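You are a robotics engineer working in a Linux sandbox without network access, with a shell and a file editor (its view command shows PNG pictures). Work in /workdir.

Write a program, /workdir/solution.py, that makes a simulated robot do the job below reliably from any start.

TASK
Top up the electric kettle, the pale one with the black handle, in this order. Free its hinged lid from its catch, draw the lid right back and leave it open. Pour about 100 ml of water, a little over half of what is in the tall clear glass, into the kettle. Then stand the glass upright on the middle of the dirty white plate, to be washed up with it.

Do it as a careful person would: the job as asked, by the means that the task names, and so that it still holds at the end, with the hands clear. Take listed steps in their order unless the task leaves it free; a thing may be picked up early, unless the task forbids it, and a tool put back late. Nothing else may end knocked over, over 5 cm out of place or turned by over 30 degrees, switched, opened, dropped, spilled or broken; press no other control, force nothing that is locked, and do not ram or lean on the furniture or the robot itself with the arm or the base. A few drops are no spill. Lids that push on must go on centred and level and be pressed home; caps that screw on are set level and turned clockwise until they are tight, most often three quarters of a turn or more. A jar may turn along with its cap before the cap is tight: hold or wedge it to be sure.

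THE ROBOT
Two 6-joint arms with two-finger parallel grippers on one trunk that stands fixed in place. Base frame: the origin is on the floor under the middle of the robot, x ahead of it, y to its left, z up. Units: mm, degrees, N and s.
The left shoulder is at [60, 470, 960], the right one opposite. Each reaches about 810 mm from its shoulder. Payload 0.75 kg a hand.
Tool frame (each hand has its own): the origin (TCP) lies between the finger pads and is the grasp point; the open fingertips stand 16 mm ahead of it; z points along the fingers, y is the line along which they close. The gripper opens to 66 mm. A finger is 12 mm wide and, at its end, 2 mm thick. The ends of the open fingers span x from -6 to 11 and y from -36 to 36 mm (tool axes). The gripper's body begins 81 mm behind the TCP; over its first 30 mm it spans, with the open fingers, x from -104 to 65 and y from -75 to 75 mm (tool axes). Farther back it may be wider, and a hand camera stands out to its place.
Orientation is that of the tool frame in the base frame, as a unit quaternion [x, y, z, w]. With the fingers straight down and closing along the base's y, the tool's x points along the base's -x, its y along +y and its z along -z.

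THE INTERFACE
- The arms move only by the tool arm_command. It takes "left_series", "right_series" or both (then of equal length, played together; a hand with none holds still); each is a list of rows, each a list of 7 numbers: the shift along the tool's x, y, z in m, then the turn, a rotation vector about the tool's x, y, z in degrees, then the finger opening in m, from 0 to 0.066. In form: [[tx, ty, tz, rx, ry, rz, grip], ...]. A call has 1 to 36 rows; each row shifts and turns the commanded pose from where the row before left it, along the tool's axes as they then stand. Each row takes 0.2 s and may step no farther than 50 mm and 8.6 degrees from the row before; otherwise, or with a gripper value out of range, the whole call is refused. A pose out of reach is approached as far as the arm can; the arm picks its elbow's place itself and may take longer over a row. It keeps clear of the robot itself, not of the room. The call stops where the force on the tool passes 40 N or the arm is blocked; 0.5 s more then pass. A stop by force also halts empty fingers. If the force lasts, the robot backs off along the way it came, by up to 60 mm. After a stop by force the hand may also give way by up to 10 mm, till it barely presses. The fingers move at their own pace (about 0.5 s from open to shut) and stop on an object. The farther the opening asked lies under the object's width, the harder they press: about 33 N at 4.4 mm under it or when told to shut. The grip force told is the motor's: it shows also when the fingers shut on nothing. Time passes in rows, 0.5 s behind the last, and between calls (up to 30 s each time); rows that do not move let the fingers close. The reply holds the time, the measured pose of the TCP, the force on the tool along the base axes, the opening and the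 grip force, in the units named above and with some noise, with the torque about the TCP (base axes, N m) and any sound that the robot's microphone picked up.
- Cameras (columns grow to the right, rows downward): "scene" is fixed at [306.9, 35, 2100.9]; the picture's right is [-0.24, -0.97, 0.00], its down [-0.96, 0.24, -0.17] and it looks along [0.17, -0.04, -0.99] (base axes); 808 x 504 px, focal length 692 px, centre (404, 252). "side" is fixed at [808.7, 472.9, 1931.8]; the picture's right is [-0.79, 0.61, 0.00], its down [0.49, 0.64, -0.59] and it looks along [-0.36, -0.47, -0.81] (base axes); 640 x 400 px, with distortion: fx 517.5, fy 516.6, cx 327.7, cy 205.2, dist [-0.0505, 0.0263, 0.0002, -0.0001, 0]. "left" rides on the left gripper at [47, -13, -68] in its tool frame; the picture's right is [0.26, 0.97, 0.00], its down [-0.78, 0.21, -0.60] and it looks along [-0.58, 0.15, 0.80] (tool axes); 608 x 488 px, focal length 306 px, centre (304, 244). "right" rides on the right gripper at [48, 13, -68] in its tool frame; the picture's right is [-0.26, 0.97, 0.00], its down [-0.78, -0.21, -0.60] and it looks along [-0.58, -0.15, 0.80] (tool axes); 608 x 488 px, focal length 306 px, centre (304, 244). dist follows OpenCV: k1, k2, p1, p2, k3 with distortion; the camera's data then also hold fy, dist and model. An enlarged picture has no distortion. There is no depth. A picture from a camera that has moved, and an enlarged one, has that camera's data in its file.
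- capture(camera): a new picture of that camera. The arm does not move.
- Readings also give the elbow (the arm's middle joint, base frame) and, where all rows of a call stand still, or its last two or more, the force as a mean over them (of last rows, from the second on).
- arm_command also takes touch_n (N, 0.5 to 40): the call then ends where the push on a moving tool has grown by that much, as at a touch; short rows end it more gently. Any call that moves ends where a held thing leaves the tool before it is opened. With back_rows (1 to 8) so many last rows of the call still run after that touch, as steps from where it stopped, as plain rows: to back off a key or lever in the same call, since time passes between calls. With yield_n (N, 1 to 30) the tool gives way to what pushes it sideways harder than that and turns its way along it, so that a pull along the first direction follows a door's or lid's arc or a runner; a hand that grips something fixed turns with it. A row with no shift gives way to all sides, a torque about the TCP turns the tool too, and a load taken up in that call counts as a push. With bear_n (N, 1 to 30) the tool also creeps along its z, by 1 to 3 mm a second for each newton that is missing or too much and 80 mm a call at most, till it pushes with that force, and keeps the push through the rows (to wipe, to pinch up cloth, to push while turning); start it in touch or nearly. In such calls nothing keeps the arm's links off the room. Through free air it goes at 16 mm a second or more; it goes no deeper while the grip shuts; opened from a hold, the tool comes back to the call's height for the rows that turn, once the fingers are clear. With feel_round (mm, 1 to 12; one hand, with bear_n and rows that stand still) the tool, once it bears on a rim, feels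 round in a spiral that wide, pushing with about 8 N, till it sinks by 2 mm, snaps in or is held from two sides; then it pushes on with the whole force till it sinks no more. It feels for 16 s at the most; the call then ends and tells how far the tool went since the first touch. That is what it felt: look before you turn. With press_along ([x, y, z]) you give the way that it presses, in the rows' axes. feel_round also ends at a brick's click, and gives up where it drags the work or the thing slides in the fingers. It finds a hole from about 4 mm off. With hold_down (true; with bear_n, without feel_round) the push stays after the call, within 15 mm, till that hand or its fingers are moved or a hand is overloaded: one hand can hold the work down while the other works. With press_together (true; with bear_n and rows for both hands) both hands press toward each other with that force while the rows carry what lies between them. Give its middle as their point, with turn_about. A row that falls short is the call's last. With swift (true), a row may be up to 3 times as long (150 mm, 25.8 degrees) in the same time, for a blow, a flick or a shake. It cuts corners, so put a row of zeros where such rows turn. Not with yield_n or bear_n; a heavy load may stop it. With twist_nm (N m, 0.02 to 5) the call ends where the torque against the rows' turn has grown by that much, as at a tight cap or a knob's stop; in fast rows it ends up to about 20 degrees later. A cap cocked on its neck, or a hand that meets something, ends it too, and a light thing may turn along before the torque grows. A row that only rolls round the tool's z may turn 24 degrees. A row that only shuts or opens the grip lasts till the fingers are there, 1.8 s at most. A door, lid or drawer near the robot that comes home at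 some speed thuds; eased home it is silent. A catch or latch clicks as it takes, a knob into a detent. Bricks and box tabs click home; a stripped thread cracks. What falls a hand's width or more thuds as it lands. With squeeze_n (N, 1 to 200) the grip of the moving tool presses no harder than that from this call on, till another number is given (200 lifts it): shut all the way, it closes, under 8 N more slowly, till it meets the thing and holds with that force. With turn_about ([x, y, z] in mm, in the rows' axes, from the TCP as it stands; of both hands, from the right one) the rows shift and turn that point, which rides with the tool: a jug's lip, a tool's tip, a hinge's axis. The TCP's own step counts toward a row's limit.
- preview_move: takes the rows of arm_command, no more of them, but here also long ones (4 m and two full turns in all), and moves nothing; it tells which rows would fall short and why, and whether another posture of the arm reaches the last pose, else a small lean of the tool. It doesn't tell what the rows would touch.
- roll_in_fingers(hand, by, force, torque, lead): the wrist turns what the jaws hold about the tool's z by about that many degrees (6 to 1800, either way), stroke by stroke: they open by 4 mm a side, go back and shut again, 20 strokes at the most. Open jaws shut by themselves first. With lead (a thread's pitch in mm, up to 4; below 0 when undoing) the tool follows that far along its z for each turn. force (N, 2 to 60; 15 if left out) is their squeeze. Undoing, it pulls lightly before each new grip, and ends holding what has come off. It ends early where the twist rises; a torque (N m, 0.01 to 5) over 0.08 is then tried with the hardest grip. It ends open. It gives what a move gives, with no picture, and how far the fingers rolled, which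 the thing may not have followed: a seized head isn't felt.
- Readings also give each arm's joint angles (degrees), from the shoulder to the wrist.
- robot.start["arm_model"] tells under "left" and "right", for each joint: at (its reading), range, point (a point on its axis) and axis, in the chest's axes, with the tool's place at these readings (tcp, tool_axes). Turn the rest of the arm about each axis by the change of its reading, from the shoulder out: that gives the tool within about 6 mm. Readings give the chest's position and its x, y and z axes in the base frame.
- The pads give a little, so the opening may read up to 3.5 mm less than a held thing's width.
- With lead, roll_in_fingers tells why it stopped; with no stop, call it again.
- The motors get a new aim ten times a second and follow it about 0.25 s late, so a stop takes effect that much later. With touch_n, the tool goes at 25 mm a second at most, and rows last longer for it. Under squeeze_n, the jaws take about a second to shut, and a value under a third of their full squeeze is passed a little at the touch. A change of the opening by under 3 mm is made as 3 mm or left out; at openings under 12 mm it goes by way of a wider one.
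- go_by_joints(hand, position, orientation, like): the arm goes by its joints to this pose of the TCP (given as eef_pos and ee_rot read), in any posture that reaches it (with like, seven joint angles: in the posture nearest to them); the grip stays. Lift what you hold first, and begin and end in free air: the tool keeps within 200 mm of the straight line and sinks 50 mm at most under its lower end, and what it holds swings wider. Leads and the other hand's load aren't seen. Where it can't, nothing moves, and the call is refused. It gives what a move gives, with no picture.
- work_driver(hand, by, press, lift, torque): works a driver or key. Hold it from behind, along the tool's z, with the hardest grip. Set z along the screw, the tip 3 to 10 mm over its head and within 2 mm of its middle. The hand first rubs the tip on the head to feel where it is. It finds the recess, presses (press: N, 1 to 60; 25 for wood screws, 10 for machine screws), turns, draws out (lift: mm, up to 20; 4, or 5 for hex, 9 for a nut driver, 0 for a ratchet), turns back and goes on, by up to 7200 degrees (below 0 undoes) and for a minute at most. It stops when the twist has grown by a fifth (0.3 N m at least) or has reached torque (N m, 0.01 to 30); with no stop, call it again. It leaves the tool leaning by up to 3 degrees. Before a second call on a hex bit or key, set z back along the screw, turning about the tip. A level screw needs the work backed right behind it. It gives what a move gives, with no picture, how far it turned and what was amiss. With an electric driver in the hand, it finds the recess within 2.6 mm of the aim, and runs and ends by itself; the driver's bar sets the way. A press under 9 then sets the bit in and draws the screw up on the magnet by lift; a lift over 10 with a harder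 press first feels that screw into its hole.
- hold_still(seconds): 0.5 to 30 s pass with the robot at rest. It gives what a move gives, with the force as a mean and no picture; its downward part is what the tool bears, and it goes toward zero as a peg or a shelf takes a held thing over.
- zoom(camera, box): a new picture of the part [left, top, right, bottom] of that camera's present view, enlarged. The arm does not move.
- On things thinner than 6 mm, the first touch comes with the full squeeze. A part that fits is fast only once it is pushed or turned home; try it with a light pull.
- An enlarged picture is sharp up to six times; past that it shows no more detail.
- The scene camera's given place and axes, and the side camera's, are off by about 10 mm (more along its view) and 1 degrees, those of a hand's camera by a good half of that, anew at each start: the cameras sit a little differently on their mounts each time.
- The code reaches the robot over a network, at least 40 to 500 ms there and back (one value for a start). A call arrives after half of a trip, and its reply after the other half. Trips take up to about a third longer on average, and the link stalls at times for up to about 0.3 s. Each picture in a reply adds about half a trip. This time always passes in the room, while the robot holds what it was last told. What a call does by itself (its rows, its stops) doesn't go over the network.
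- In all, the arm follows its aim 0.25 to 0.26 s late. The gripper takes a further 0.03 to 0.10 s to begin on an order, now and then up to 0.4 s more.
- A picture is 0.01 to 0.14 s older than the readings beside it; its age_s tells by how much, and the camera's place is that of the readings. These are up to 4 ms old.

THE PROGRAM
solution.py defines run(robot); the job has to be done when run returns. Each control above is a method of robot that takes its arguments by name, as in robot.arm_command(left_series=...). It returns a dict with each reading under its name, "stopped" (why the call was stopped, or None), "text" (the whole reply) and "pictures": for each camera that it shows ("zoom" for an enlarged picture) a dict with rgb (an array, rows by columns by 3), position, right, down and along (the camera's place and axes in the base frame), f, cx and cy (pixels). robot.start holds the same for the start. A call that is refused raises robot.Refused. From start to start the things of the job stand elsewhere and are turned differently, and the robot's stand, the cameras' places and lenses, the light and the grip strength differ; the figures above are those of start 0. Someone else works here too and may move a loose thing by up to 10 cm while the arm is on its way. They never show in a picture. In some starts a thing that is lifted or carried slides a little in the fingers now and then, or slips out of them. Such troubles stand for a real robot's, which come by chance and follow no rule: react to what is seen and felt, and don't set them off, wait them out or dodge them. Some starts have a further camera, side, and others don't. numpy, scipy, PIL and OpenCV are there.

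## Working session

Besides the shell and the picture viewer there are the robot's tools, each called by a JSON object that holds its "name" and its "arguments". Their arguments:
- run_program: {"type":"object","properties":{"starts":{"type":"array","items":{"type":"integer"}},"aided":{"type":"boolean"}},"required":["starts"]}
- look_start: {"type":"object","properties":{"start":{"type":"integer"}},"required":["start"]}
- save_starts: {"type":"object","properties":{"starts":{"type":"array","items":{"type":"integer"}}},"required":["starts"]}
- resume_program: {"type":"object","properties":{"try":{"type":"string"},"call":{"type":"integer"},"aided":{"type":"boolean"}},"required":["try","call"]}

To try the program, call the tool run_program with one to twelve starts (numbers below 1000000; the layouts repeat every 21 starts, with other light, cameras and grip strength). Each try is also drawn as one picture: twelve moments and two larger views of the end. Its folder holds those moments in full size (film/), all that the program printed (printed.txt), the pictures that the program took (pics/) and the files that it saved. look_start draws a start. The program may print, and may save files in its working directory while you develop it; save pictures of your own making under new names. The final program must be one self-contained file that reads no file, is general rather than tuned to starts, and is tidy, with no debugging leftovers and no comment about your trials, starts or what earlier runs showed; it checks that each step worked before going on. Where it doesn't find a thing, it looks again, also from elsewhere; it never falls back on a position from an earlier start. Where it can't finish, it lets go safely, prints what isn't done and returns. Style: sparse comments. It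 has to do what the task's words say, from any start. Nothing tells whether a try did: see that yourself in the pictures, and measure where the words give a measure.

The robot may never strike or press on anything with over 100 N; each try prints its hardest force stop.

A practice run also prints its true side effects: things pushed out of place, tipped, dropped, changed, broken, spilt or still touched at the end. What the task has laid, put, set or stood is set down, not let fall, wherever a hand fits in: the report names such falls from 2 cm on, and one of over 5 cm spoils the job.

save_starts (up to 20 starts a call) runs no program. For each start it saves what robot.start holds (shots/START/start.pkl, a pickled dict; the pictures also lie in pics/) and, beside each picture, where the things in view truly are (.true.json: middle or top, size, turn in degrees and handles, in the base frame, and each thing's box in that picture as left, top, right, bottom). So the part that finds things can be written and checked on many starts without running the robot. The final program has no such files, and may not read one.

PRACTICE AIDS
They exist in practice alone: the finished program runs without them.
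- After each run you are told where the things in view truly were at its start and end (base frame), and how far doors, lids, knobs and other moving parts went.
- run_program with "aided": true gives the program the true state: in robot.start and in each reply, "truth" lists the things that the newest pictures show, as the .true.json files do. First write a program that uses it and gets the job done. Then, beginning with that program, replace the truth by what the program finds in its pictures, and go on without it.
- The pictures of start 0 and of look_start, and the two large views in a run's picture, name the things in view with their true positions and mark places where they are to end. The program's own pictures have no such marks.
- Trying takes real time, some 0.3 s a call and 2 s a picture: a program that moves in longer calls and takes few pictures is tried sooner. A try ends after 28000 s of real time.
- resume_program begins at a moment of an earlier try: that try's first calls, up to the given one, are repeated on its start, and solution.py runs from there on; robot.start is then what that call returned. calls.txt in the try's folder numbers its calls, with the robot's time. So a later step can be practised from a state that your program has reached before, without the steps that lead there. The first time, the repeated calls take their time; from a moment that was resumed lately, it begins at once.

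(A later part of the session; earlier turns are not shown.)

```bash
cd /workdir; cat src/d_job.py
```

```text
# ---------------------------------------------------------------- ways to open the lid

def placed(kettle, path):
    """Tool poses for rows (point of the kettle, tool axes there, point of the tool, lid angle)."""
    F = rz(kettle[5])
    return [(kettle[:3] + F @ (at - R @ point), F @ R) for at, R, point, _ in path]


def knob_path(yaw, pitch, slip):
    """Way in, swing and way out when the knob is pinched; it may pivot between the pads by slip."""
    pad = np.array([3.0, 0, 6])
    arc = [(swing(KNOB[None, None], [a])[0, 0], ry(a) @ aim(yaw, pitch) @ ry(slip * a / LID_OPEN), pad, a)
           for a in np.linspace(0, LID_OPEN + 5, 14)]
    (first, R0, _, _), (last, R1, _, _) = arc[0], arc[-1]
    return ([(first - R0[:, 2] * back + UP * up, R0, pad, 0) for back, up in ((70, 22), (35, 8), (15, 1))], arc,
            [(last - R1[:, 2] * back, R1, pad, LID_OPEN) for back in (15, 35, 60)])


def hook_path(yaw, pitch, roll):
    """Way in, swing and way out when the lower finger lifts the lid's edge from the spout."""
    tip = np.array([3.5, -np.sign(roll) * WIDE / 2, 16])
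    R0 = aim(yaw, pitch, roll)
    way_in = [(xyz(-33, 0, 182) - back * aim(yaw, pitch - 11)[:, 2] + UP * up, R0, tip, 0)
              for back, up in ((70, 32), (38, 6), (19, 0))]
    arc = [(HINGE + ry(a) @ xyz(-r, 0, -under), aim(yaw, np.interp(a, [0, 8, 60], [pitch, pitch, 14]), roll), tip, a)
           for a, r, under in ((0, 91.5, 17), (5, 88, 14), (10, 84, 13), (18, 80, 11), (26, 78, 6), (35, 76, 3),
                               (45, 76, 3), (55, 76, 3), (65, 76, 3), (75, 76, 3), (LID_OPEN + 3, 76, 3))]
    last, R1 = arc[-1][:2]
    return way_in, arc, [(last - R1[:, 2] * back, R1, tip, LID_OPEN) for back in (15, 35, 60)]


def lid_plans(arms, kettle):
    """Ways to open the lid, best first: (cost, arm, whether it pinches, path)."""
    plans = []
    for arm in arms:
        straight = bearing(kettle[:3] - arm.shoulder) - kettle[5]
        ways = [(abs(slip) / 12 + abs(swerve) / 40 + abs(pitch - 35) / 20, True, (straight + swerve, pitch, slip))
                for swerve in range(-72, 73, 8) for pitch in (25, 35, 45, 55) for slip in (0, -20, 20, -40, 40, 60)]
        ways += [(4 + abs(yaw) / 10 + abs(pitch - 50) / 8, False, (yaw, pitch, roll))
                 for yaw in range(-24, 25, 8) for pitch in (44, 50) for roll in (-90, 90)]
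        for cost, pinch, numbers in sorted(ways, key=lambda way: way[0]):
            if len(plans) > 5 and cost > sorted(plan[0] for plan in plans)[5]:
                break
            parts = (knob_path if pinch else hook_path)(*numbers)
            path = sum(parts, [])
            qs = arm.trace(placed(kettle, path))
            if qs is None:
                continue
            lids = np.array([row[3] for row in path])
            gap = arm.room_left(qs, lid=lids, fingers=False).min()
            touch = min(arm.room_left(qs, lid=lids, opening=o).min() for o in (24, 50)) if pinch else 0
            if gap > 6 and touch > -0.5:
                whip, bend = np.abs(np.diff(qs[:, 3])).max(), np.abs(qs[:, 4]).min()
                cost += arm.stretch(qs) + max(0, 20 - gap) / 5 + max(0, whip - 14) / 4 + max(0, 16 - bend) / 3
                plans.append((cost, arm, pinch, parts))
    return sorted(plans, key=lambda plan: plan[0])


# ---------------------------------------------------------------- ways with the glass

GRIP_AXIS = aim(0, GRIP_PITCH).T @ UP
GRIP_LOAD = (np.array([2.0, 0, 3]) - GRIP_HEIGHT * GRIP_AXIS, GRIP_AXIS)


def holding(arm, load, foot, swerve, back=0.0):
    """The tool pose that has the glass upright on a foot, or that far short of it."""
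    p = foot
    for _ in range(3):
        R = arm.upright(p, load[1], swerve)[1]
        p = foot - R @ load[0] - back * unit(np.cross(R[:, 1], UP)) * np.sign(np.cross(R[:, 1], UP) @ R[:, 2])
    return arm.upright(p, load[1], swerve)


def stances(arm, foot, load=GRIP_LOAD):
    """Ways to stand the hand round a glass at a foot, best first: (cost, swerve)."""
    ways = []
    for swerve in (0, 18, -18, 30, -30):
        stations = (115, 20), (85, 8), (60, 0), (30, 0), (0, 0), (0, 30), (0, 60)
        qs = arm.trace([holding(arm, load, foot + UP * up, swerve, back) for back, up in stations])
        if qs is not None and np.abs(qs[:, 3]).max() < 150 and qs[:, 2].min() > 47:
            gap = arm.room_left(qs, ('glass', 'load', 'counter', 'plate'), opening=WIDE).min()
            if gap > 12:
                ways.append((abs(swerve) / 10 + arm.stretch(qs) + max(0, 35 - gap) / 6, swerve))
    return sorted(ways)


def lifting_place(arm, foot, swerve):
    """Where the glass can be lifted: too far out it is first slid nearer. None where nothing is free for that."""
    slides = sorted(itertools.product(range(0, 150, 10), (0, 20, -20, 40, -40, 55, -55, 70, -70)))
    for length, askew in slides:
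        way = np.linspace(foot, foot + length * rz(bearing(arm.shoulder - foot) + askew)[:, 0], 5)
        if arm.strain([arm.usual(*holding(arm, GRIP_LOAD, way[-1], swerve))])[0] > 1:
            continue
        qs = arm.trace([holding(arm, GRIP_LOAD, place, swerve) for place in way])
        if qs is not None and (not length or way[-1, 0] > arm.room.front()):
            for_hand = arm.room_left(qs, ('glass', 'load', 'counter', 'plate')).min()
            for_glass = arm.room.glass_gap(way)
            if for_hand > 12 and for_glass.min() > min(22, for_glass[0] - 1):
                return way[-1]
    return None


def grasp_plan(arm, foot):
    """How to pick up a glass at a foot: (cost, swerve, lifting place), or None."""
    for cost, swerve in stances(arm, foot):
        place = lifting_place(arm, foot, swerve)
        if place is not None:
            return cost + apart(place, foot) / 30, swerve, place
    return None


class Pour:
    """A way of tipping the glass over the kettle's mouth; its lip may be higher, nearer the spout or short."""

    def __init__(self, arm, heading, toward, higher, aside, short):
        self.arm, self.heading, self.way = arm, heading, rz(toward)[:, 0]
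        self.higher, self.aside, self.short = higher, aside, short

    def lip(self, tilt):
        """Where the glass's lip is, from the kettle's foot."""
        marks = [0, 15, 30, 50, 62, 75]
        short = np.interp(tilt, marks, [125, 102, 76, 40, 22, 14]) + self.short * min(1, tilt / 50)
        height = RIM + self.higher + np.interp(tilt, marks, [50, 56, 58, 54, 48, 36])
        return height * UP - self.aside * rz(self.arm.room.kettle[5])[:, 0] - short * self.way

    def pose(self, load, tilt):
        foot, axis = load
        tip = spin(np.cross(UP, self.way) * tilt)
        R = tip @ erect(axis, self.heading)
        return self.arm.room.kettle[:3] + self.lip(tilt) - tip @ (GLASS_TOP * UP + 30 * self.way) - R @ foot, R

    def path(self, load, start, end):
        return [self.pose(load, t) for t in np.linspace(start, end, 2 + int(abs(end - start) / 6))]


def pour_plans(arm, load):
    """Ways for an arm to pour, best first: (cost, pour)."""
    straight, plans, before = bearing(arm.room.kettle[:3] - arm.shoulder), [], arm.load
    ways = [(abs(swerve) / 60 + abs(skew) / 40 + higher / 12 + (aside - 6) / 8 + short / 9,
             Pour(arm, straight + swerve, straight + swerve + side * (90 - skew), higher, aside, short))
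            for swerve in range(-72, 73, 12) for side in (1, -1) for skew in (-15, 0, 15, 30, 42, 54, 66)
            for higher in (0, 14, 28) for aside, short in ((6, 0), (15, 0), (24, 0), (6, 9), (15, 9), (6, 16))]
    arm.load = load
    for cost, pour in sorted(ways, key=lambda way: way[0]):
        if len(plans) > 2 and cost > min(plan[0] for plan in plans):
            break
        qs = arm.trace(pour.path(load, 0, 84)) if np.hypot(*pour.lip(84)[:2]) < 35 else None
        if qs is None or np.abs(qs[:, 4]).min() < 9 or arm.strain(qs).max() > 1.005:
            continue
        gap = arm.room_left(qs, ('glass',), opening=61).min()
        if gap > 7:
            whip = np.abs(np.diff(qs[:, 3])).max()
            plans.append((cost + arm.stretch(qs) + max(0, 21 - gap) / 2.5 + max(0, whip - 12) / 4, pour))
    arm.load = before
    return sorted(plans, key=lambda plan: plan[0])


def carry_path(arm, goal):
    """Poses that take the held glass, upright, to a tool pose."""
    def state(p, R):
        return np.r_[p, wrapped(bearing(R[:, 2]) - bearing(p - arm.shoulder))]

    def drawn_back(s, height, back, swerve):
        return np.r_[s[:2] - back * unit(s[:2] - arm.shoulder[:2]), max(s[2], height), s[3] * swerve]

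    def states(way):
        marks = [start] + way + [end]
        return np.concatenate([np.linspace(a, b, 2 + int(np.abs((b - a) * [1, 1, 1, 7]).max() / 14))[:-1]
                               for a, b in zip(marks, marks[1:])] + [[end]])

    start, end, roll = state(*arm.goal), state(*goal), arm.usual(*goal)[3]
    ways = [[]]
    for height, back, swerve in itertools.product((0, 1090, 1150, 1230, 1330), (0, 70, 140, 210, 280), (1, 0)):
        a, b = (drawn_back(s, height, back, swerve) for s in (start, end))
        up, down = (drawn_back(s, height, back / 4, 1) for s in (start, end))
        ways += [[a], [b], [a, b], [up, a, b], [a, b, down], [up, a, b, down]]
    odd = [[drawn_back(s, RNG.uniform(1050, 1350), RNG.uniform(-10, back), RNG.uniform(-0.3, 1.3))
            for s, back in ((start, 60), (start, 300), (end, 300), (end, 60))] for _ in range(1500)]
    for choice, wanted, whip in ((ways, 30, 18), (odd[:400], 25, 18), (ways + odd, 14, 32)):
        for way in sorted(map(states, choice), key=len):
            poses = [arm.upright(s[:3], arm.load[1], s[3]) for s in way]
            qs = arm.trace(poses, arm.q)
            if qs is None or abs(qs[-1, 3] - roll) > 60 or np.abs(np.diff(qs[:, 3])).max() > whip:
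                continue
            if ((np.diff(qs[:, 1]) < -0.1) & (arm.strain(qs[:-1]) > 1.01)).any():
                continue
            gaps = arm.room_left(qs)
            need = np.min([gaps[i] - 2 + 0.15 * np.linalg.norm(way[:, :3] - way[i, :3], axis=1) for i in (0, -1)], 0)
            if (gaps > np.minimum(need, wanted)).all():
                return poses
    raise Trouble(f'the {arm.name} arm has no free way with the glass')
```

```bash
cd /workdir; cat src/a_base.py; cat src/c_arm.py
```

```text
"""Top up the kettle: open its lid, pour in 100 ml from the glass, stand the glass on the plate.

Units are mm and degrees. A thing's pose is a row: place of its foot (3), rotation vector (3)
and, for the kettle, the angle of its lid. A tool pose is (TCP, axes).
"""
import contextlib
import functools
import itertools

import cv2
import numpy as np
from scipy import ndimage as ndi
from scipy.optimize import least_squares
from scipy.spatial.transform import Rotation as Rot

COUNTER = 910.0
SIDE_WALL = 640.0
WIDE = 66.0
POUR_ML = 100.0
CLINGING_ML = 6.0   # stays in the tipped glass beyond what its shape holds
SIDE_LEVEL = 2.6    # the water's level reads that much lower in the hand than from above
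UP = np.array([0.0, 0.0, 1.0])
RNG = np.random.default_rng(0)


class Trouble(Exception):
    """A step did not work."""


class Short(Trouble):
    """An arm fell short of a pose without meeting anything."""


def unit(v):
    return v / np.maximum(np.linalg.norm(v, axis=-1, keepdims=True), 1e-9)


def xyz(x, y, z):
    return np.stack(np.broadcast_arrays(x, y, z), -1).astype(float)


def spin(degrees):
    return Rot.from_rotvec(np.array(degrees, float), degrees=True).as_matrix()


def turn_of(R):
    return Rot.from_matrix(R).as_rotvec(degrees=True)


def rz(degrees):
    c, s = np.cos(np.radians(degrees)), np.sin(np.radians(degrees))
    return np.array([[c, -s, 0], [s, c, 0], [0, 0, 1]])


def ry(degrees):
    c, s = np.cos(np.radians(degrees)), np.sin(np.radians(degrees))
    return np.array([[c, 0, s], [0, 1, 0], [-s, 0, c]])


def aim(yaw, pitch, roll=0.0):
    """Tool axes with the fingers toward yaw and pitched down; unrolled, the camera is underneath."""
    return rz(yaw) @ ry(90 + pitch) @ rz(roll)


def bearing(v):
    return np.degrees(np.arctan2(v[1], v[0]))


def wrapped(degrees):
    return (degrees + 180) % 360 - 180


def erect(axis, yaw):
    """Tool axes with the fingers toward yaw that set a given axis of the tool upright."""
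    return aim(yaw, np.degrees(np.arcsin(-axis[2])), bearing([-axis[0], axis[1]]))


def apart(a, b):
    return float(np.hypot(a[0] - b[0], a[1] - b[1]))


# ---------------------------------------------------------------- shapes of the things

# Kettle: x toward the handle, z up from the foot.
RIM = 196.0
LID_OPEN = 82.0
HINGE = np.array([58.5, 0, 199])
KNOB = np.array([-15.5, 0, 222.2])
HANDLE = xyz([64, 85, 100, 121, 123, 125, 101, 80], 0, [178, 178, 178, 164, 110, 65, 46, 40])
GLASS_TOP, GLASS_FLOOR, GLASS_WALL = 150.0, 13.0, 2.3
GRIP_HEIGHT, GRIP_PITCH = 68.0, 14.0
PLATE_FLOOR = 6.0


def kettle_radius(z):
    return 79 - 0.1145 * (z - 20)


def glass_radius(z):
    return 30 + 0.01 * z


def water_ml(level=GLASS_TOP, tilt=0.0):
    """What the glass holds up to a level, or at most at a tilt."""
    z = np.linspace(GLASS_FLOOR, level, 200)
    r = glass_radius(z) - GLASS_WALL
    c = ((r[-1] - (GLASS_TOP - z) / np.tan(np.radians(max(tilt, 1e-3)))) / r).clip(-1, 1) if tilt else -1
    return float(np.mean(r ** 2 * (np.arccos(c) - c * np.sqrt(1 - c * c))) * (level - GLASS_FLOOR) / 1000)


def kept_at(tilt):
    return water_ml(tilt=tilt) + CLINGING_ML


def tilt_keeping(ml):
    tilts = np.arange(90, 20, -0.5)
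    return float(np.interp(ml, [kept_at(t) for t in tilts], tilts))


def swing(points, angle):
    """Points (1 or M, ..., 3) of the shut lid, with the lid opened by each of M angles."""
    a = np.radians(angle).reshape((-1,) + (1,) * (points.ndim - 2))
    u, v, w = np.moveaxis(points - HINGE, -1, 0)
    return HINGE + xyz(u * np.cos(a) + w * np.sin(a), v, w * np.cos(a) - u * np.sin(a))


# ---------------------------------------------------------------- room to move

def cylinder_gap(p, radius, top):
    side, above = np.hypot(p[..., 0], p[..., 1]) - radius, p[..., 2] - top
    return np.hypot(side.clip(0), above.clip(0)) + np.maximum(side, above).clip(None, 0)


def rod_gap(p, a, b, radius):
    t = (((p - a) @ (b - a)) / ((b - a) @ (b - a))).clip(0, 1)
    return np.linalg.norm(p - a - t[..., None] * (b - a), axis=-1) - radius


def lid_gap(p, angle):
    p = swing(p, -np.asarray(angle, float))
    r = np.hypot(p[..., 0], p[..., 1])
    out = np.maximum(r - 58, -43 - p[..., 0])
    off = np.maximum(p[..., 2] - 209 + 7 * (r.clip(0, 58) / 58) ** 2, RIM - p[..., 2])
    return np.hypot(out.clip(0), off.clip(0)) + np.maximum(out, off).clip(None, 0)


class Room:
    """What is known of the things, and how far points are from them."""

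    def __init__(self):
        self.kettle = self.glass = self.plate = self.wall = None
        self.held = False
        self.doubtful = []  # poses that the kettle may have; it may be open or shut there, and turned any way

    def in_kettle(self, points):
        return (points - self.kettle[:3]) @ rz(self.kettle[5])

    def kettle_gap(self, points, lid=None):
        p = self.in_kettle(points)
        lid = [self.kettle[6]] if lid is None else lid
        switch = rz(-62)[:, 0]
        rods = [(HANDLE[0], HANDLE[2], 12), (HANDLE[2], HANDLE[3], 12), (HANDLE[3], HANDLE[5], 12),
                (HANDLE[5], HANDLE[7], 16), (xyz(-52, 0, 165), xyz(-64, 0, 184), 15),
                (80 * switch + 22 * UP, 108 * switch + 22 * UP, 17)]
        gaps = [cylinder_gap(p, kettle_radius(p[..., 2].clip(0, RIM)), RIM), lid_gap(p, lid)]
        return np.min(gaps + [rod_gap(p, *rod) for rod in rods], 0)

    def in_sight(self, eye, target):
        if self.kettle is None or apart(target, self.kettle) < 60:
            return True
        return self.kettle_gap(np.linspace(eye, target, 20)[None]).min() > 22

    def front(self):
        """The least x at which the glass stands safely on the counter."""
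        return self.wall - 675

    def glass_gap(self, feet):
        return self.gap((feet + 20 * UP)[None], ('glass', 'counter'))[0] - 32

    def gap(self, points, skip=(), lid=None):
        """Distance of points (M, N, 3) from all that must not be touched."""
        x, y, z = np.moveaxis(points, -1, 0)
        gaps = [SIDE_WALL - y]
        if 'counter' not in skip:
            gaps.append(z - COUNTER)
        if self.wall:
            gaps += [np.maximum(self.wall - 300 - x, z - 1150), np.maximum(self.wall - 370 - x, 1390 - z)]
        if self.kettle is None:
            gaps.append(np.maximum(230 - x, z - COUNTER - 235))
        else:
            gaps.append(self.kettle_gap(points, lid))
            if lid is None:
                knob = swing(KNOB[None, None], [self.kettle[6]])
                gaps.append(np.linalg.norm(self.in_kettle(points) - knob, axis=-1) - 13)
        for pose in self.doubtful:
            gaps += [cylinder_gap(points - pose[:3], 137, 190), cylinder_gap(points - pose[:3], 100, 305)]
        if self.plate is not None and 'plate' not in skip:
            gaps.append(cylinder_gap(points - self.plate[:3], 135, 25))
        if not self.held and 'glass' not in skip:
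            if self.glass is None:
                gaps.append(np.maximum(250 - x, z - COUNTER - GLASS_TOP))
            else:
                gaps.append(cylinder_gap(points - self.glass[:3], 32, GLASS_TOP))
        return np.min(gaps, 0)


# ---------------------------------------------------------------- arms

UPPER_ARM, FOREARM, HAND, KINK = 305.9, 300.0, 200.0, 11.3
JOINT_MIN = np.array([-120, -95, 34, -165, -98, -168])
JOINT_MAX = np.array([120, 66, 168, 165, 119, 168])
PARKED = np.array([0, -44, 112, 0, 45, 0.0])
FACING_WALL = np.array([PARKED, [-5, -46, 120, 82, 36, 21], [-5, -46, 120, -82, 36, -21], [0, -30, 74, 0, 88, 0]])
HAND_BALLS = np.array(
    [(x, y, -87, 17) for x in (-12, 6) for y in range(-60, 61, 24)]
    + [(48, 8, -76, 21), (48, -8, -76, 21), (38, 0, -102, 22), (-85, 0, -113, 35), (-50, 0, -118, 20)]
    + [(0, 0, z, 42) for z in (-125, -150, -175, -200)], float)
FINGER = [(x, y, z) for z, xs, ys in ((16, (-1.6, 8.6), (0, 2)), (6, (-5, 11), (1, 6)), (-6, (-9, 14), (2, 11)),
                                      (-22, (-15, 18), (4, 18)), (-40, (-21, 23), (5, 25)), (-58, (-27, 27), (5, 28)))
          for x in xs for y in ys]
FINGER_COVER = [(-4, -1.5, 18), (11, -1.5, 18), (11, 4, 18), (-4, 4, 18), (-27, 5, -50), (-27, 33, -50),
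                (21, 2, -25), (19, 23, -25), (22, 5, -45), (22, 33, -45)]


class Arm:
    def __init__(self, robot, name, room):
        self.robot, self.name, self.room = robot, name, room
        self.side = 1 if name == 'left' else -1
        self.shoulder = np.array([60, 470 * self.side, 960.0])
        self.signs = np.array([-self.side, 1, 1, -self.side, 1, -self.side])
        self.mount = nominal_mount(self.side)
        self.offset = np.zeros(6)   # the joints' true angles less their readings
        self.load = None            # the held glass's foot and axis in the tool frame
        self.grip = WIDE
        self.strength = 1077.0
        self.calibrated, self.lost = False, True
        self.lead = np.zeros(3)     # how far the big joints are sent on against their friction
        self.note(robot.start)
        self.rest()

    def note(self, reply):
        read = np.delete(reply[self.name + '_joint angles'], 2) * self.signs
        self.reading = np.array(reply[self.name + '_eef_pos']), Rot.from_quat(reply[self.name + '_ee_rot']).as_matrix()
        self.q = read + self.offset
        p, self.R = self.links(self.q)[:2]
        self.p = p + self.reading[0] - self.links(read)[0]
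        self.opening = reply[self.name + '_opening']
        stopped = reply['stopped'] or ''
        if self.load is not None and (self.opening < 48 or 'left the tool' in stopped):
            self.room.glass = np.r_[self.p[:2], COUNTER, 0, 0, 0]
            self.load, self.room.held = None, False
            self.give_up(Trouble('the glass has left the fingers'))
        if stopped:
            self.give_up(Trouble(f'the {self.name} arm {stopped}'))
        if 'out of reach' in reply['text']:
            self.give_up(Short(f'the {self.name} arm fell short'))

    def give_up(self, trouble):
        self.rest()
        self.lost = True
        raise trouble

    def rest(self):
        self.goal, self.sent, self.posture = (self.p, self.R), self.reading, self.q

    def links(self, q):
        R = rz(q[0])
        elbow = self.shoulder + R @ ry(q[1] + KINK)[:, 2] * UPPER_ARM
        R = R @ ry(q[1] + q[2])
        wrist = elbow + R[:, 2] * FOREARM
        R = R @ rz(q[3]) @ ry(q[4]) @ rz(q[5])
        return wrist + R[:, 2] * HAND, R, elbow, wrist

    def solve(self, p, R, near):
        """The posture for a pose that is nearest to a given one, within the arm's limits or not."""
        w = p - R[:, 2] * HAND - self.shoulder
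        bend = np.arccos(((w @ w - UPPER_ARM ** 2 - FOREARM ** 2) / (2 * UPPER_ARM * FOREARM)).clip(-1, 1))
        lean = np.arctan2(np.hypot(w[0], w[1]), w[2])
        lean -= np.arctan2(FOREARM * np.sin(bend), UPPER_ARM + FOREARM * np.cos(bend))
        lean, bend = np.degrees([lean, bend])
        M = (rz(bearing(w)) @ ry(lean + bend)).T @ R
        q4 = bearing(M[:, 2]) if np.hypot(M[0, 2], M[1, 2]) > 0.01 else near[3]
        q4 = near[3] + (q4 - near[3] + 90) % 180 - 90
        M = rz(q4).T @ M
        return np.array([bearing(w), lean - KINK, bend + KINK, q4, bearing(M[[2, 0], 2]), bearing(M[1, [1, 0]])])

    def allowed(self, q):
        """Within the joints' ranges, with the wrist well ahead of the shoulder's axis."""
        ahead = np.sin(np.radians([q[1] + KINK, q[1] + q[2]])) @ [UPPER_ARM, FOREARM]
        return ahead > 60 and (q - self.offset > JOINT_MIN).all() and (q - self.offset < JOINT_MAX).all()

    def joints(self, p, R, near):
        q = self.solve(p, R, near)
        return q if self.allowed(q) else None

    def usual(self, p, R):
        """The posture for a pose with the wrist bent the way that leads to all others without a flip."""
        q = self.solve(p, R, PARKED)
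        return self.solve(p, R, q - [0, 0, 0, 180 * np.sign(q[3]), 0, 0]) if q[4] < 0 and abs(q[3]) > 5 else q

    def trace(self, poses, near=None):
        """Postures along a path of poses; None if it is out of reach or the wrist would whip round."""
        out, near = [], self.usual(*poses[0]) if near is None else near
        for p, R in poses:
            q = self.joints(p, R, near)
            if q is None or (out and np.abs(q - near).max() > 32):
                return None
            out.append(q)
            near = q
        return np.array(out)

    def stretch(self, postures):
        """A cost for working near the end of the reach."""
        return ((62 - postures[:, 2].min()).clip(0) / 10) ** 2

    def strain(self, postures):
        """The shoulder's load at each posture with the full glass, as a share of what it surely raises."""
        def moment(q):
            p, _, elbow, wrist = self.links(q)
            return np.dot([0.74, 0.8, 0.85], np.array([p, elbow, wrist]) - self.shoulder) @ rz(q[0])[:, 0]
        return np.array([moment(q) for q in postures]) / self.strength

    def tilt(self):
        return float(np.degrees(np.arccos((self.R @ self.load[1])[2].clip(-1, 1))))

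    def holds_well(self):
        foot, axis = self.load
        return -foot @ axis < 92 and axis @ GRIP_AXIS > np.cos(np.radians(12))

    def glass_points(self):
        foot, axis = self.load
        t = np.linspace(0, 2 * np.pi, 10, endpoint=False)[:, None]
        side = unit(np.cross(axis, UP))
        hoop = 32 * (side * np.cos(t) + np.cross(axis, side) * np.sin(t))
        return np.concatenate([foot + h * axis + hoop for h in np.linspace(0, GLASS_TOP, 9)])

    def room_left(self, postures, skip=(), lid=None, opening=None, fingers=True):
        """The least gap to the room at each posture."""
        p, R, elbow, wrist = (np.array(a) for a in zip(*map(self.links, postures)))
        balls = HAND_BALLS
        if fingers:
            tips = np.concatenate(finger_points(FINGER, self.opening if opening is None else opening))
            balls = np.r_[balls, np.c_[tips, np.ones(len(tips))]]
        if self.load is not None and 'load' not in skip:
            skin = self.glass_points()
            balls = np.r_[balls, np.c_[skin, np.ones(len(skin))]]
        hand = p[:, None] + balls[:, :3] @ R.transpose(0, 2, 1)
        forearm = elbow[:, None] + (wrist - elbow)[:, None] * np.linspace(0, 0.85, 6)[:, None]
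        behind_elbow = np.array([[self.shoulder + rz(q[0]) @ ry(q[1])[:, 2] * 300] for q in postures])
        radii = np.r_[balls[:, 3], np.full(6, 44), 32]
        to_room = self.room.gap(np.concatenate([hand, forearm, behind_elbow], 1), skip, lid) - radii
        to_base = cylinder_gap(hand - self.shoulder, 85, 70) - balls[:, 3]
        return np.minimum(to_room.min(1), to_base.min(1))

    def give(self, q):
        """By how much weight and friction hold the three big joints off their aims."""
        reach, laden = apart(self.links(q)[3], self.shoulder) / 1000, self.load is not None
        return (np.array([0, 0.1 - 3.9 * reach - 0.55 * laden, -0.28 - 0.37 * laden]),
                np.array([0.12, 0.42 + 1.45 * reach, 0.43]))

    def order(self, q):
        """The pose to ask for so that the arm comes to a posture."""
        weight, friction = self.give(q)
        turn, self.posture = (q - self.posture)[:3], q
        want = (self.lead + 12 * turn).clip(np.minimum(self.lead, -friction), np.maximum(self.lead, friction))
        self.lead = want + (want.clip(-friction, friction) - want) * (np.abs(turn) / 6).clip(0, 1)
        return self.links(q - self.offset + np.pad(weight + self.lead, (0, 3)))[:2]

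    def rows_to(self, q):
        (p0, R0), self.sent = self.sent, self.order(q)
        shift, turn = self.sent[0] - p0, turn_of(R0.T @ self.sent[1])
        n = 1 + int(max(np.linalg.norm(shift) / 48, np.linalg.norm(turn) / 8.4))
        shift, turn = shift @ R0 / n / 1000, turn / n
        return [np.r_[shift @ spin(turn * i), turn, self.grip / 1000].tolist() for i in range(n)]

    def send(self, poses, **options):
        """One row to a pose, or more, turning the joints evenly, where the hand or the forearm has far to go."""
        rows, self.posture = [], self.solve(*self.goal, self.q)
        for p, R in poses:
            q = self.solve(p, R, self.posture)
            size = max(np.linalg.norm(p - self.goal[0]) / 40, np.linalg.norm(turn_of(R.T @ self.goal[1])) / 7.5,
                       abs(q[3] - self.posture[3]) / 15)
            for posture in np.linspace(self.posture, q, 2 + int(size))[1:]:
                rows += self.rows_to(posture)
            self.goal = p, R
        for i in range(0, len(rows), 36):
            self.note(self.robot.arm_command(**{self.name + '_series': rows[i:i + 36]}, **options))
        if np.linalg.norm(self.goal[0] - self.p) > 70:
            self.give_up(Trouble(f'the {self.name} arm is held back'))

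    def follow(self, poses, mm=20.0, degrees=5.0):
        """Move through poses, easing in and out, by about mm and degrees a row at most."""
        poses = [self.goal] + list(poses)
        legs = [(a, b[0] - a[0], turn_of(a[1].T @ b[1])) for a, b in zip(poses, poses[1:])]
        size = np.array([max(np.linalg.norm(d) / mm, np.linalg.norm(r) / degrees, 1e-6) for _, d, r in legs])
        pace = np.ones(int(np.ceil(size.sum())) + 2)
        pace[[0, -1]] = 0.35
        ends, rows = np.cumsum(size), []
        for s in np.cumsum(pace) / pace.sum() * ends[-1]:
            i = min(np.searchsorted(ends, s), len(legs) - 1)
            (p, R), d, r = legs[i]
            part = 1 - (ends[i] - s) / size[i]
            rows.append((p + d * part, R @ spin(r * part)))
        self.send(rows)

    def settle(self, within=3.0):
        """In free air, make up for what is left of the joints' give."""
        for _ in range(4):
            off = np.linalg.norm(self.goal[0] - self.p)
            if off > 25:
                raise Trouble(f'the {self.name} hand is not where it was sent')
            if off < within:
                return
            miss = (self.solve(self.goal[0], self.R, self.q) - self.solve(self.p, self.R, self.q))[:3]
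            miss *= np.abs(miss) > [0.08, 0.2, 0.2]
            friction = self.give(self.q)[1]
            back = (miss != 0) & (self.lead * np.sign(miss) < 0.3 * friction)
            self.lead = np.where(back, 0.5 * friction * np.sign(miss), self.lead + 0.6 * miss)
            self.send([self.goal])

    def set_grip(self, opening, **options):
        self.grip = opening
        self.send([self.goal] * 3, **options)

    def wait(self, seconds):
        self.send([self.goal] * round(seconds / 0.2))

    def regain(self):
        """At the start and after a stop the motors' aim is unknown: set it anew, a little higher."""
        for lift in (12, 6, 20):
            self.rest()
            goal = self.p + lift * UP, self.R
            q = self.solve(*goal, self.q)
            p, R = self.order(q)
            with contextlib.suppress(self.robot.Refused):
                reply = self.robot.go_by_joints(
                    hand=self.name, position=p.tolist(), orientation=Rot.from_matrix(R).as_quat().tolist(),
                    like=np.insert((q - self.offset) * self.signs, 2, 0).tolist())
                self.goal, self.sent, self.lost = goal, (p, R), False
                return self.note(reply)
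        self.rest()

    def back_off(self):
        """Open the fingers and, where they are close to something, draw them straight back."""
        self.set_grip(WIDE, squeeze_n=200)
        (p, R), gap = self.goal, self.room_left([self.q])[0]
        for back in (75, 50, 25) if gap < 25 else ():
            qs = self.trace([(p - R[:, 2] * t, R) for t in np.linspace(0, back, 4)], self.q)
            if qs is not None and self.room_left(qs[-1:])[0] > gap:
                return self.follow([(p - R[:, 2] * back, R)], 10)

    def route(self, goal):
        """Postures to pass on a free way to a goal."""
        start = self.q
        ends = self.room_left([start, goal])

        def free(marks):
            if not all(map(self.allowed, marks[1:-1])):
                return False
            qs = np.concatenate([np.linspace(a, b, 2 + int(np.abs(b - a).max() / 3)) for a, b in zip(marks, marks[1:])])
            tcp = np.array([self.links(q)[0] for q in qs])
            need = np.min([end - 3 + 0.2 * np.linalg.norm(tcp - at, axis=1) for end, at in zip(ends, tcp[[0, -1]])], 0)
            return (self.room_left(qs) > np.minimum(need, 35)).all()

        def raised(q, shoulder, elbow, scatter=0):
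            q = q - [0, shoulder, elbow, 0, 0, 0] + RNG.normal(0, scatter, 6)
            return np.r_[q[:4], max(q[4], min(start[4], goal[4], 20)), q[5]]

        ways = [[]]
        for lift in ((10, -3), (20, -6), (35, -10), (8, 16), (15, 30), (22, 44)):
            a, b = raised(start, *lift), raised(goal, *lift)
            ways += [[a], [b], [a, b]]
        ways += [[PARKED]] + [[raised(q, 15, RNG.choice([-5, 25]), 14) for q in (start, goal)] for _ in range(400)]
        for way in ways:
            if free([start] + way + [goal]):
                return way + [goal]
        raise Trouble(f'the {self.name} arm has no free way')

    def travel(self, goal, way=None):
        """Take the empty hand to a posture, turning all joints evenly from each mark to the next."""
        for attempt in range(5):
            start = self.solve(*self.goal, self.q)
            if np.abs(goal - start).max() < 1.5:
                return
            marks, poses, way = [start] + (way or self.route(goal)), [], None
            for a, b in zip(marks, marks[1:]):
                rows = 2 + int(max(np.abs(b - a).max() / 5, np.linalg.norm(self.links(b)[0] - self.links(a)[0]) / 25))
                t = np.linspace(0, 1, rows + 1)[1:, None]
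                poses += [self.links(q)[:2] for q in a + (b - a) * t * t * (3 - 2 * t)]
            try:
                self.send(poses)
            except Short:
                self.regain()
        raise Trouble(f'the {self.name} arm does not come to its posture')

    def look(self, at_load=False):
        """A picture from the hand, with the camera's true place and axes, and what blocks its view marked."""
        self.send([self.goal])
        view = View(self.robot.capture(camera=self.name)['pictures'][self.name])
        view.eye, view.axes = self.p + self.R @ self.mount[0], self.R @ self.mount[1]
        for finger in finger_points(FINGER_COVER, self.opening):
            view.hide(self.p + finger @ self.R.T)
        if self.load is not None and not at_load:
            view.hide(self.p + self.glass_points() @ self.R.T)
        return view

    def facing_wall(self, postures):
        for yaw in (0, -10, -20):
            for q in postures:
                self.travel(np.r_[(q[0] + yaw) * self.side, q[1:]])
                yield

    def find_mount(self):
        """Find how the camera sits on the hand, from the dark fingers before the bright wall."""
        self.travel(PARKED)
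        self.set_grip(30)
        views = [(self.look(), self.opening)]
        self.set_grip(WIDE)
        for _ in self.facing_wall([PARKED]):
            views.append((self.look(), self.opening))
            self.mount, value = fit_mount(views, self.side)
            if value > 0.42:
                break
        if value < 0.3:
            raise Trouble(f'the {self.name} camera does not show the fingers')

    def find_offsets(self):
        """Find by how much the joints' readings err, from the tiles on the wall."""
        def misses(x):
            offset, cant = np.insert(x[:5], 1, 0), spin([*x[5:], 0])
            return np.array([turn_of(R.T @ self.links(read + offset)[1] @ cant) for read, R, _ in seen])

        def errors(x):
            return np.r_[misses(x).ravel() / 0.4, x / [2, 3, 8, 5, 8, 0.8, 0.8]]

        seen, x = [], np.zeros(7)
        for _ in self.facing_wall(FACING_WALL):
            tiles = fit_tiles(self.look())
            if tiles is None:
                continue
            seen.append((self.q - self.offset, tiles[0] @ self.R, tiles[1]))
            x = least_squares(errors, x, loss='soft_l1').x
            change = np.insert(x[:5], 1, 0) - self.offset
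            self.offset, self.q = self.offset + change, self.q + change
            self.goal = self.links(self.posture + change)[:2]
            good = np.linalg.norm(misses(x), axis=1) < 1
            if good.sum() == len(FACING_WALL):
                break
        if len(seen) < 3 or good.sum() < 3:
            raise Trouble(f'the {self.name} camera does not show the tiles')
        self.mount = tuple(spin([*x[5:], 0]) @ part for part in self.mount)
        self.room.wall = np.median([row[2] for row in seen])

    def calibrate(self):
        if self.lost:
            self.regain()
        if not self.calibrated:
            self.find_mount()
            self.find_offsets()
            self.calibrated = True

    def upright(self, p, axis, swerve=0.0):
        """The pose at p that sets an axis of the tool upright, the fingers swerving from straight out."""
        return p, erect(axis, bearing(p - self.shoulder) + swerve)

    def viewpoints(self, target, distance, dip):
        """Free postures, best first, whose camera has a clear view down at a target, below the fingertips."""
        yaws = bearing(target - self.shoulder) + np.array([0, -20, 20, -40, 40])
        for farther, steeper, yaw in itertools.product((1, 0.8, 1.25, 1.6, 0.65), (0, 12, -10), yaws):
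            R = aim(yaw, dip + steeper + 16)
            eye = target - aim(yaw, dip + steeper)[:, 2] * distance * farther
            q = self.joints(eye - R @ (self.mount[0] * [1, 0, 1]), R, PARKED)
            if q is not None and q[2] > 45 and self.room_left([q])[0] > 28 and self.room.in_sight(eye, target):
                yield q
```

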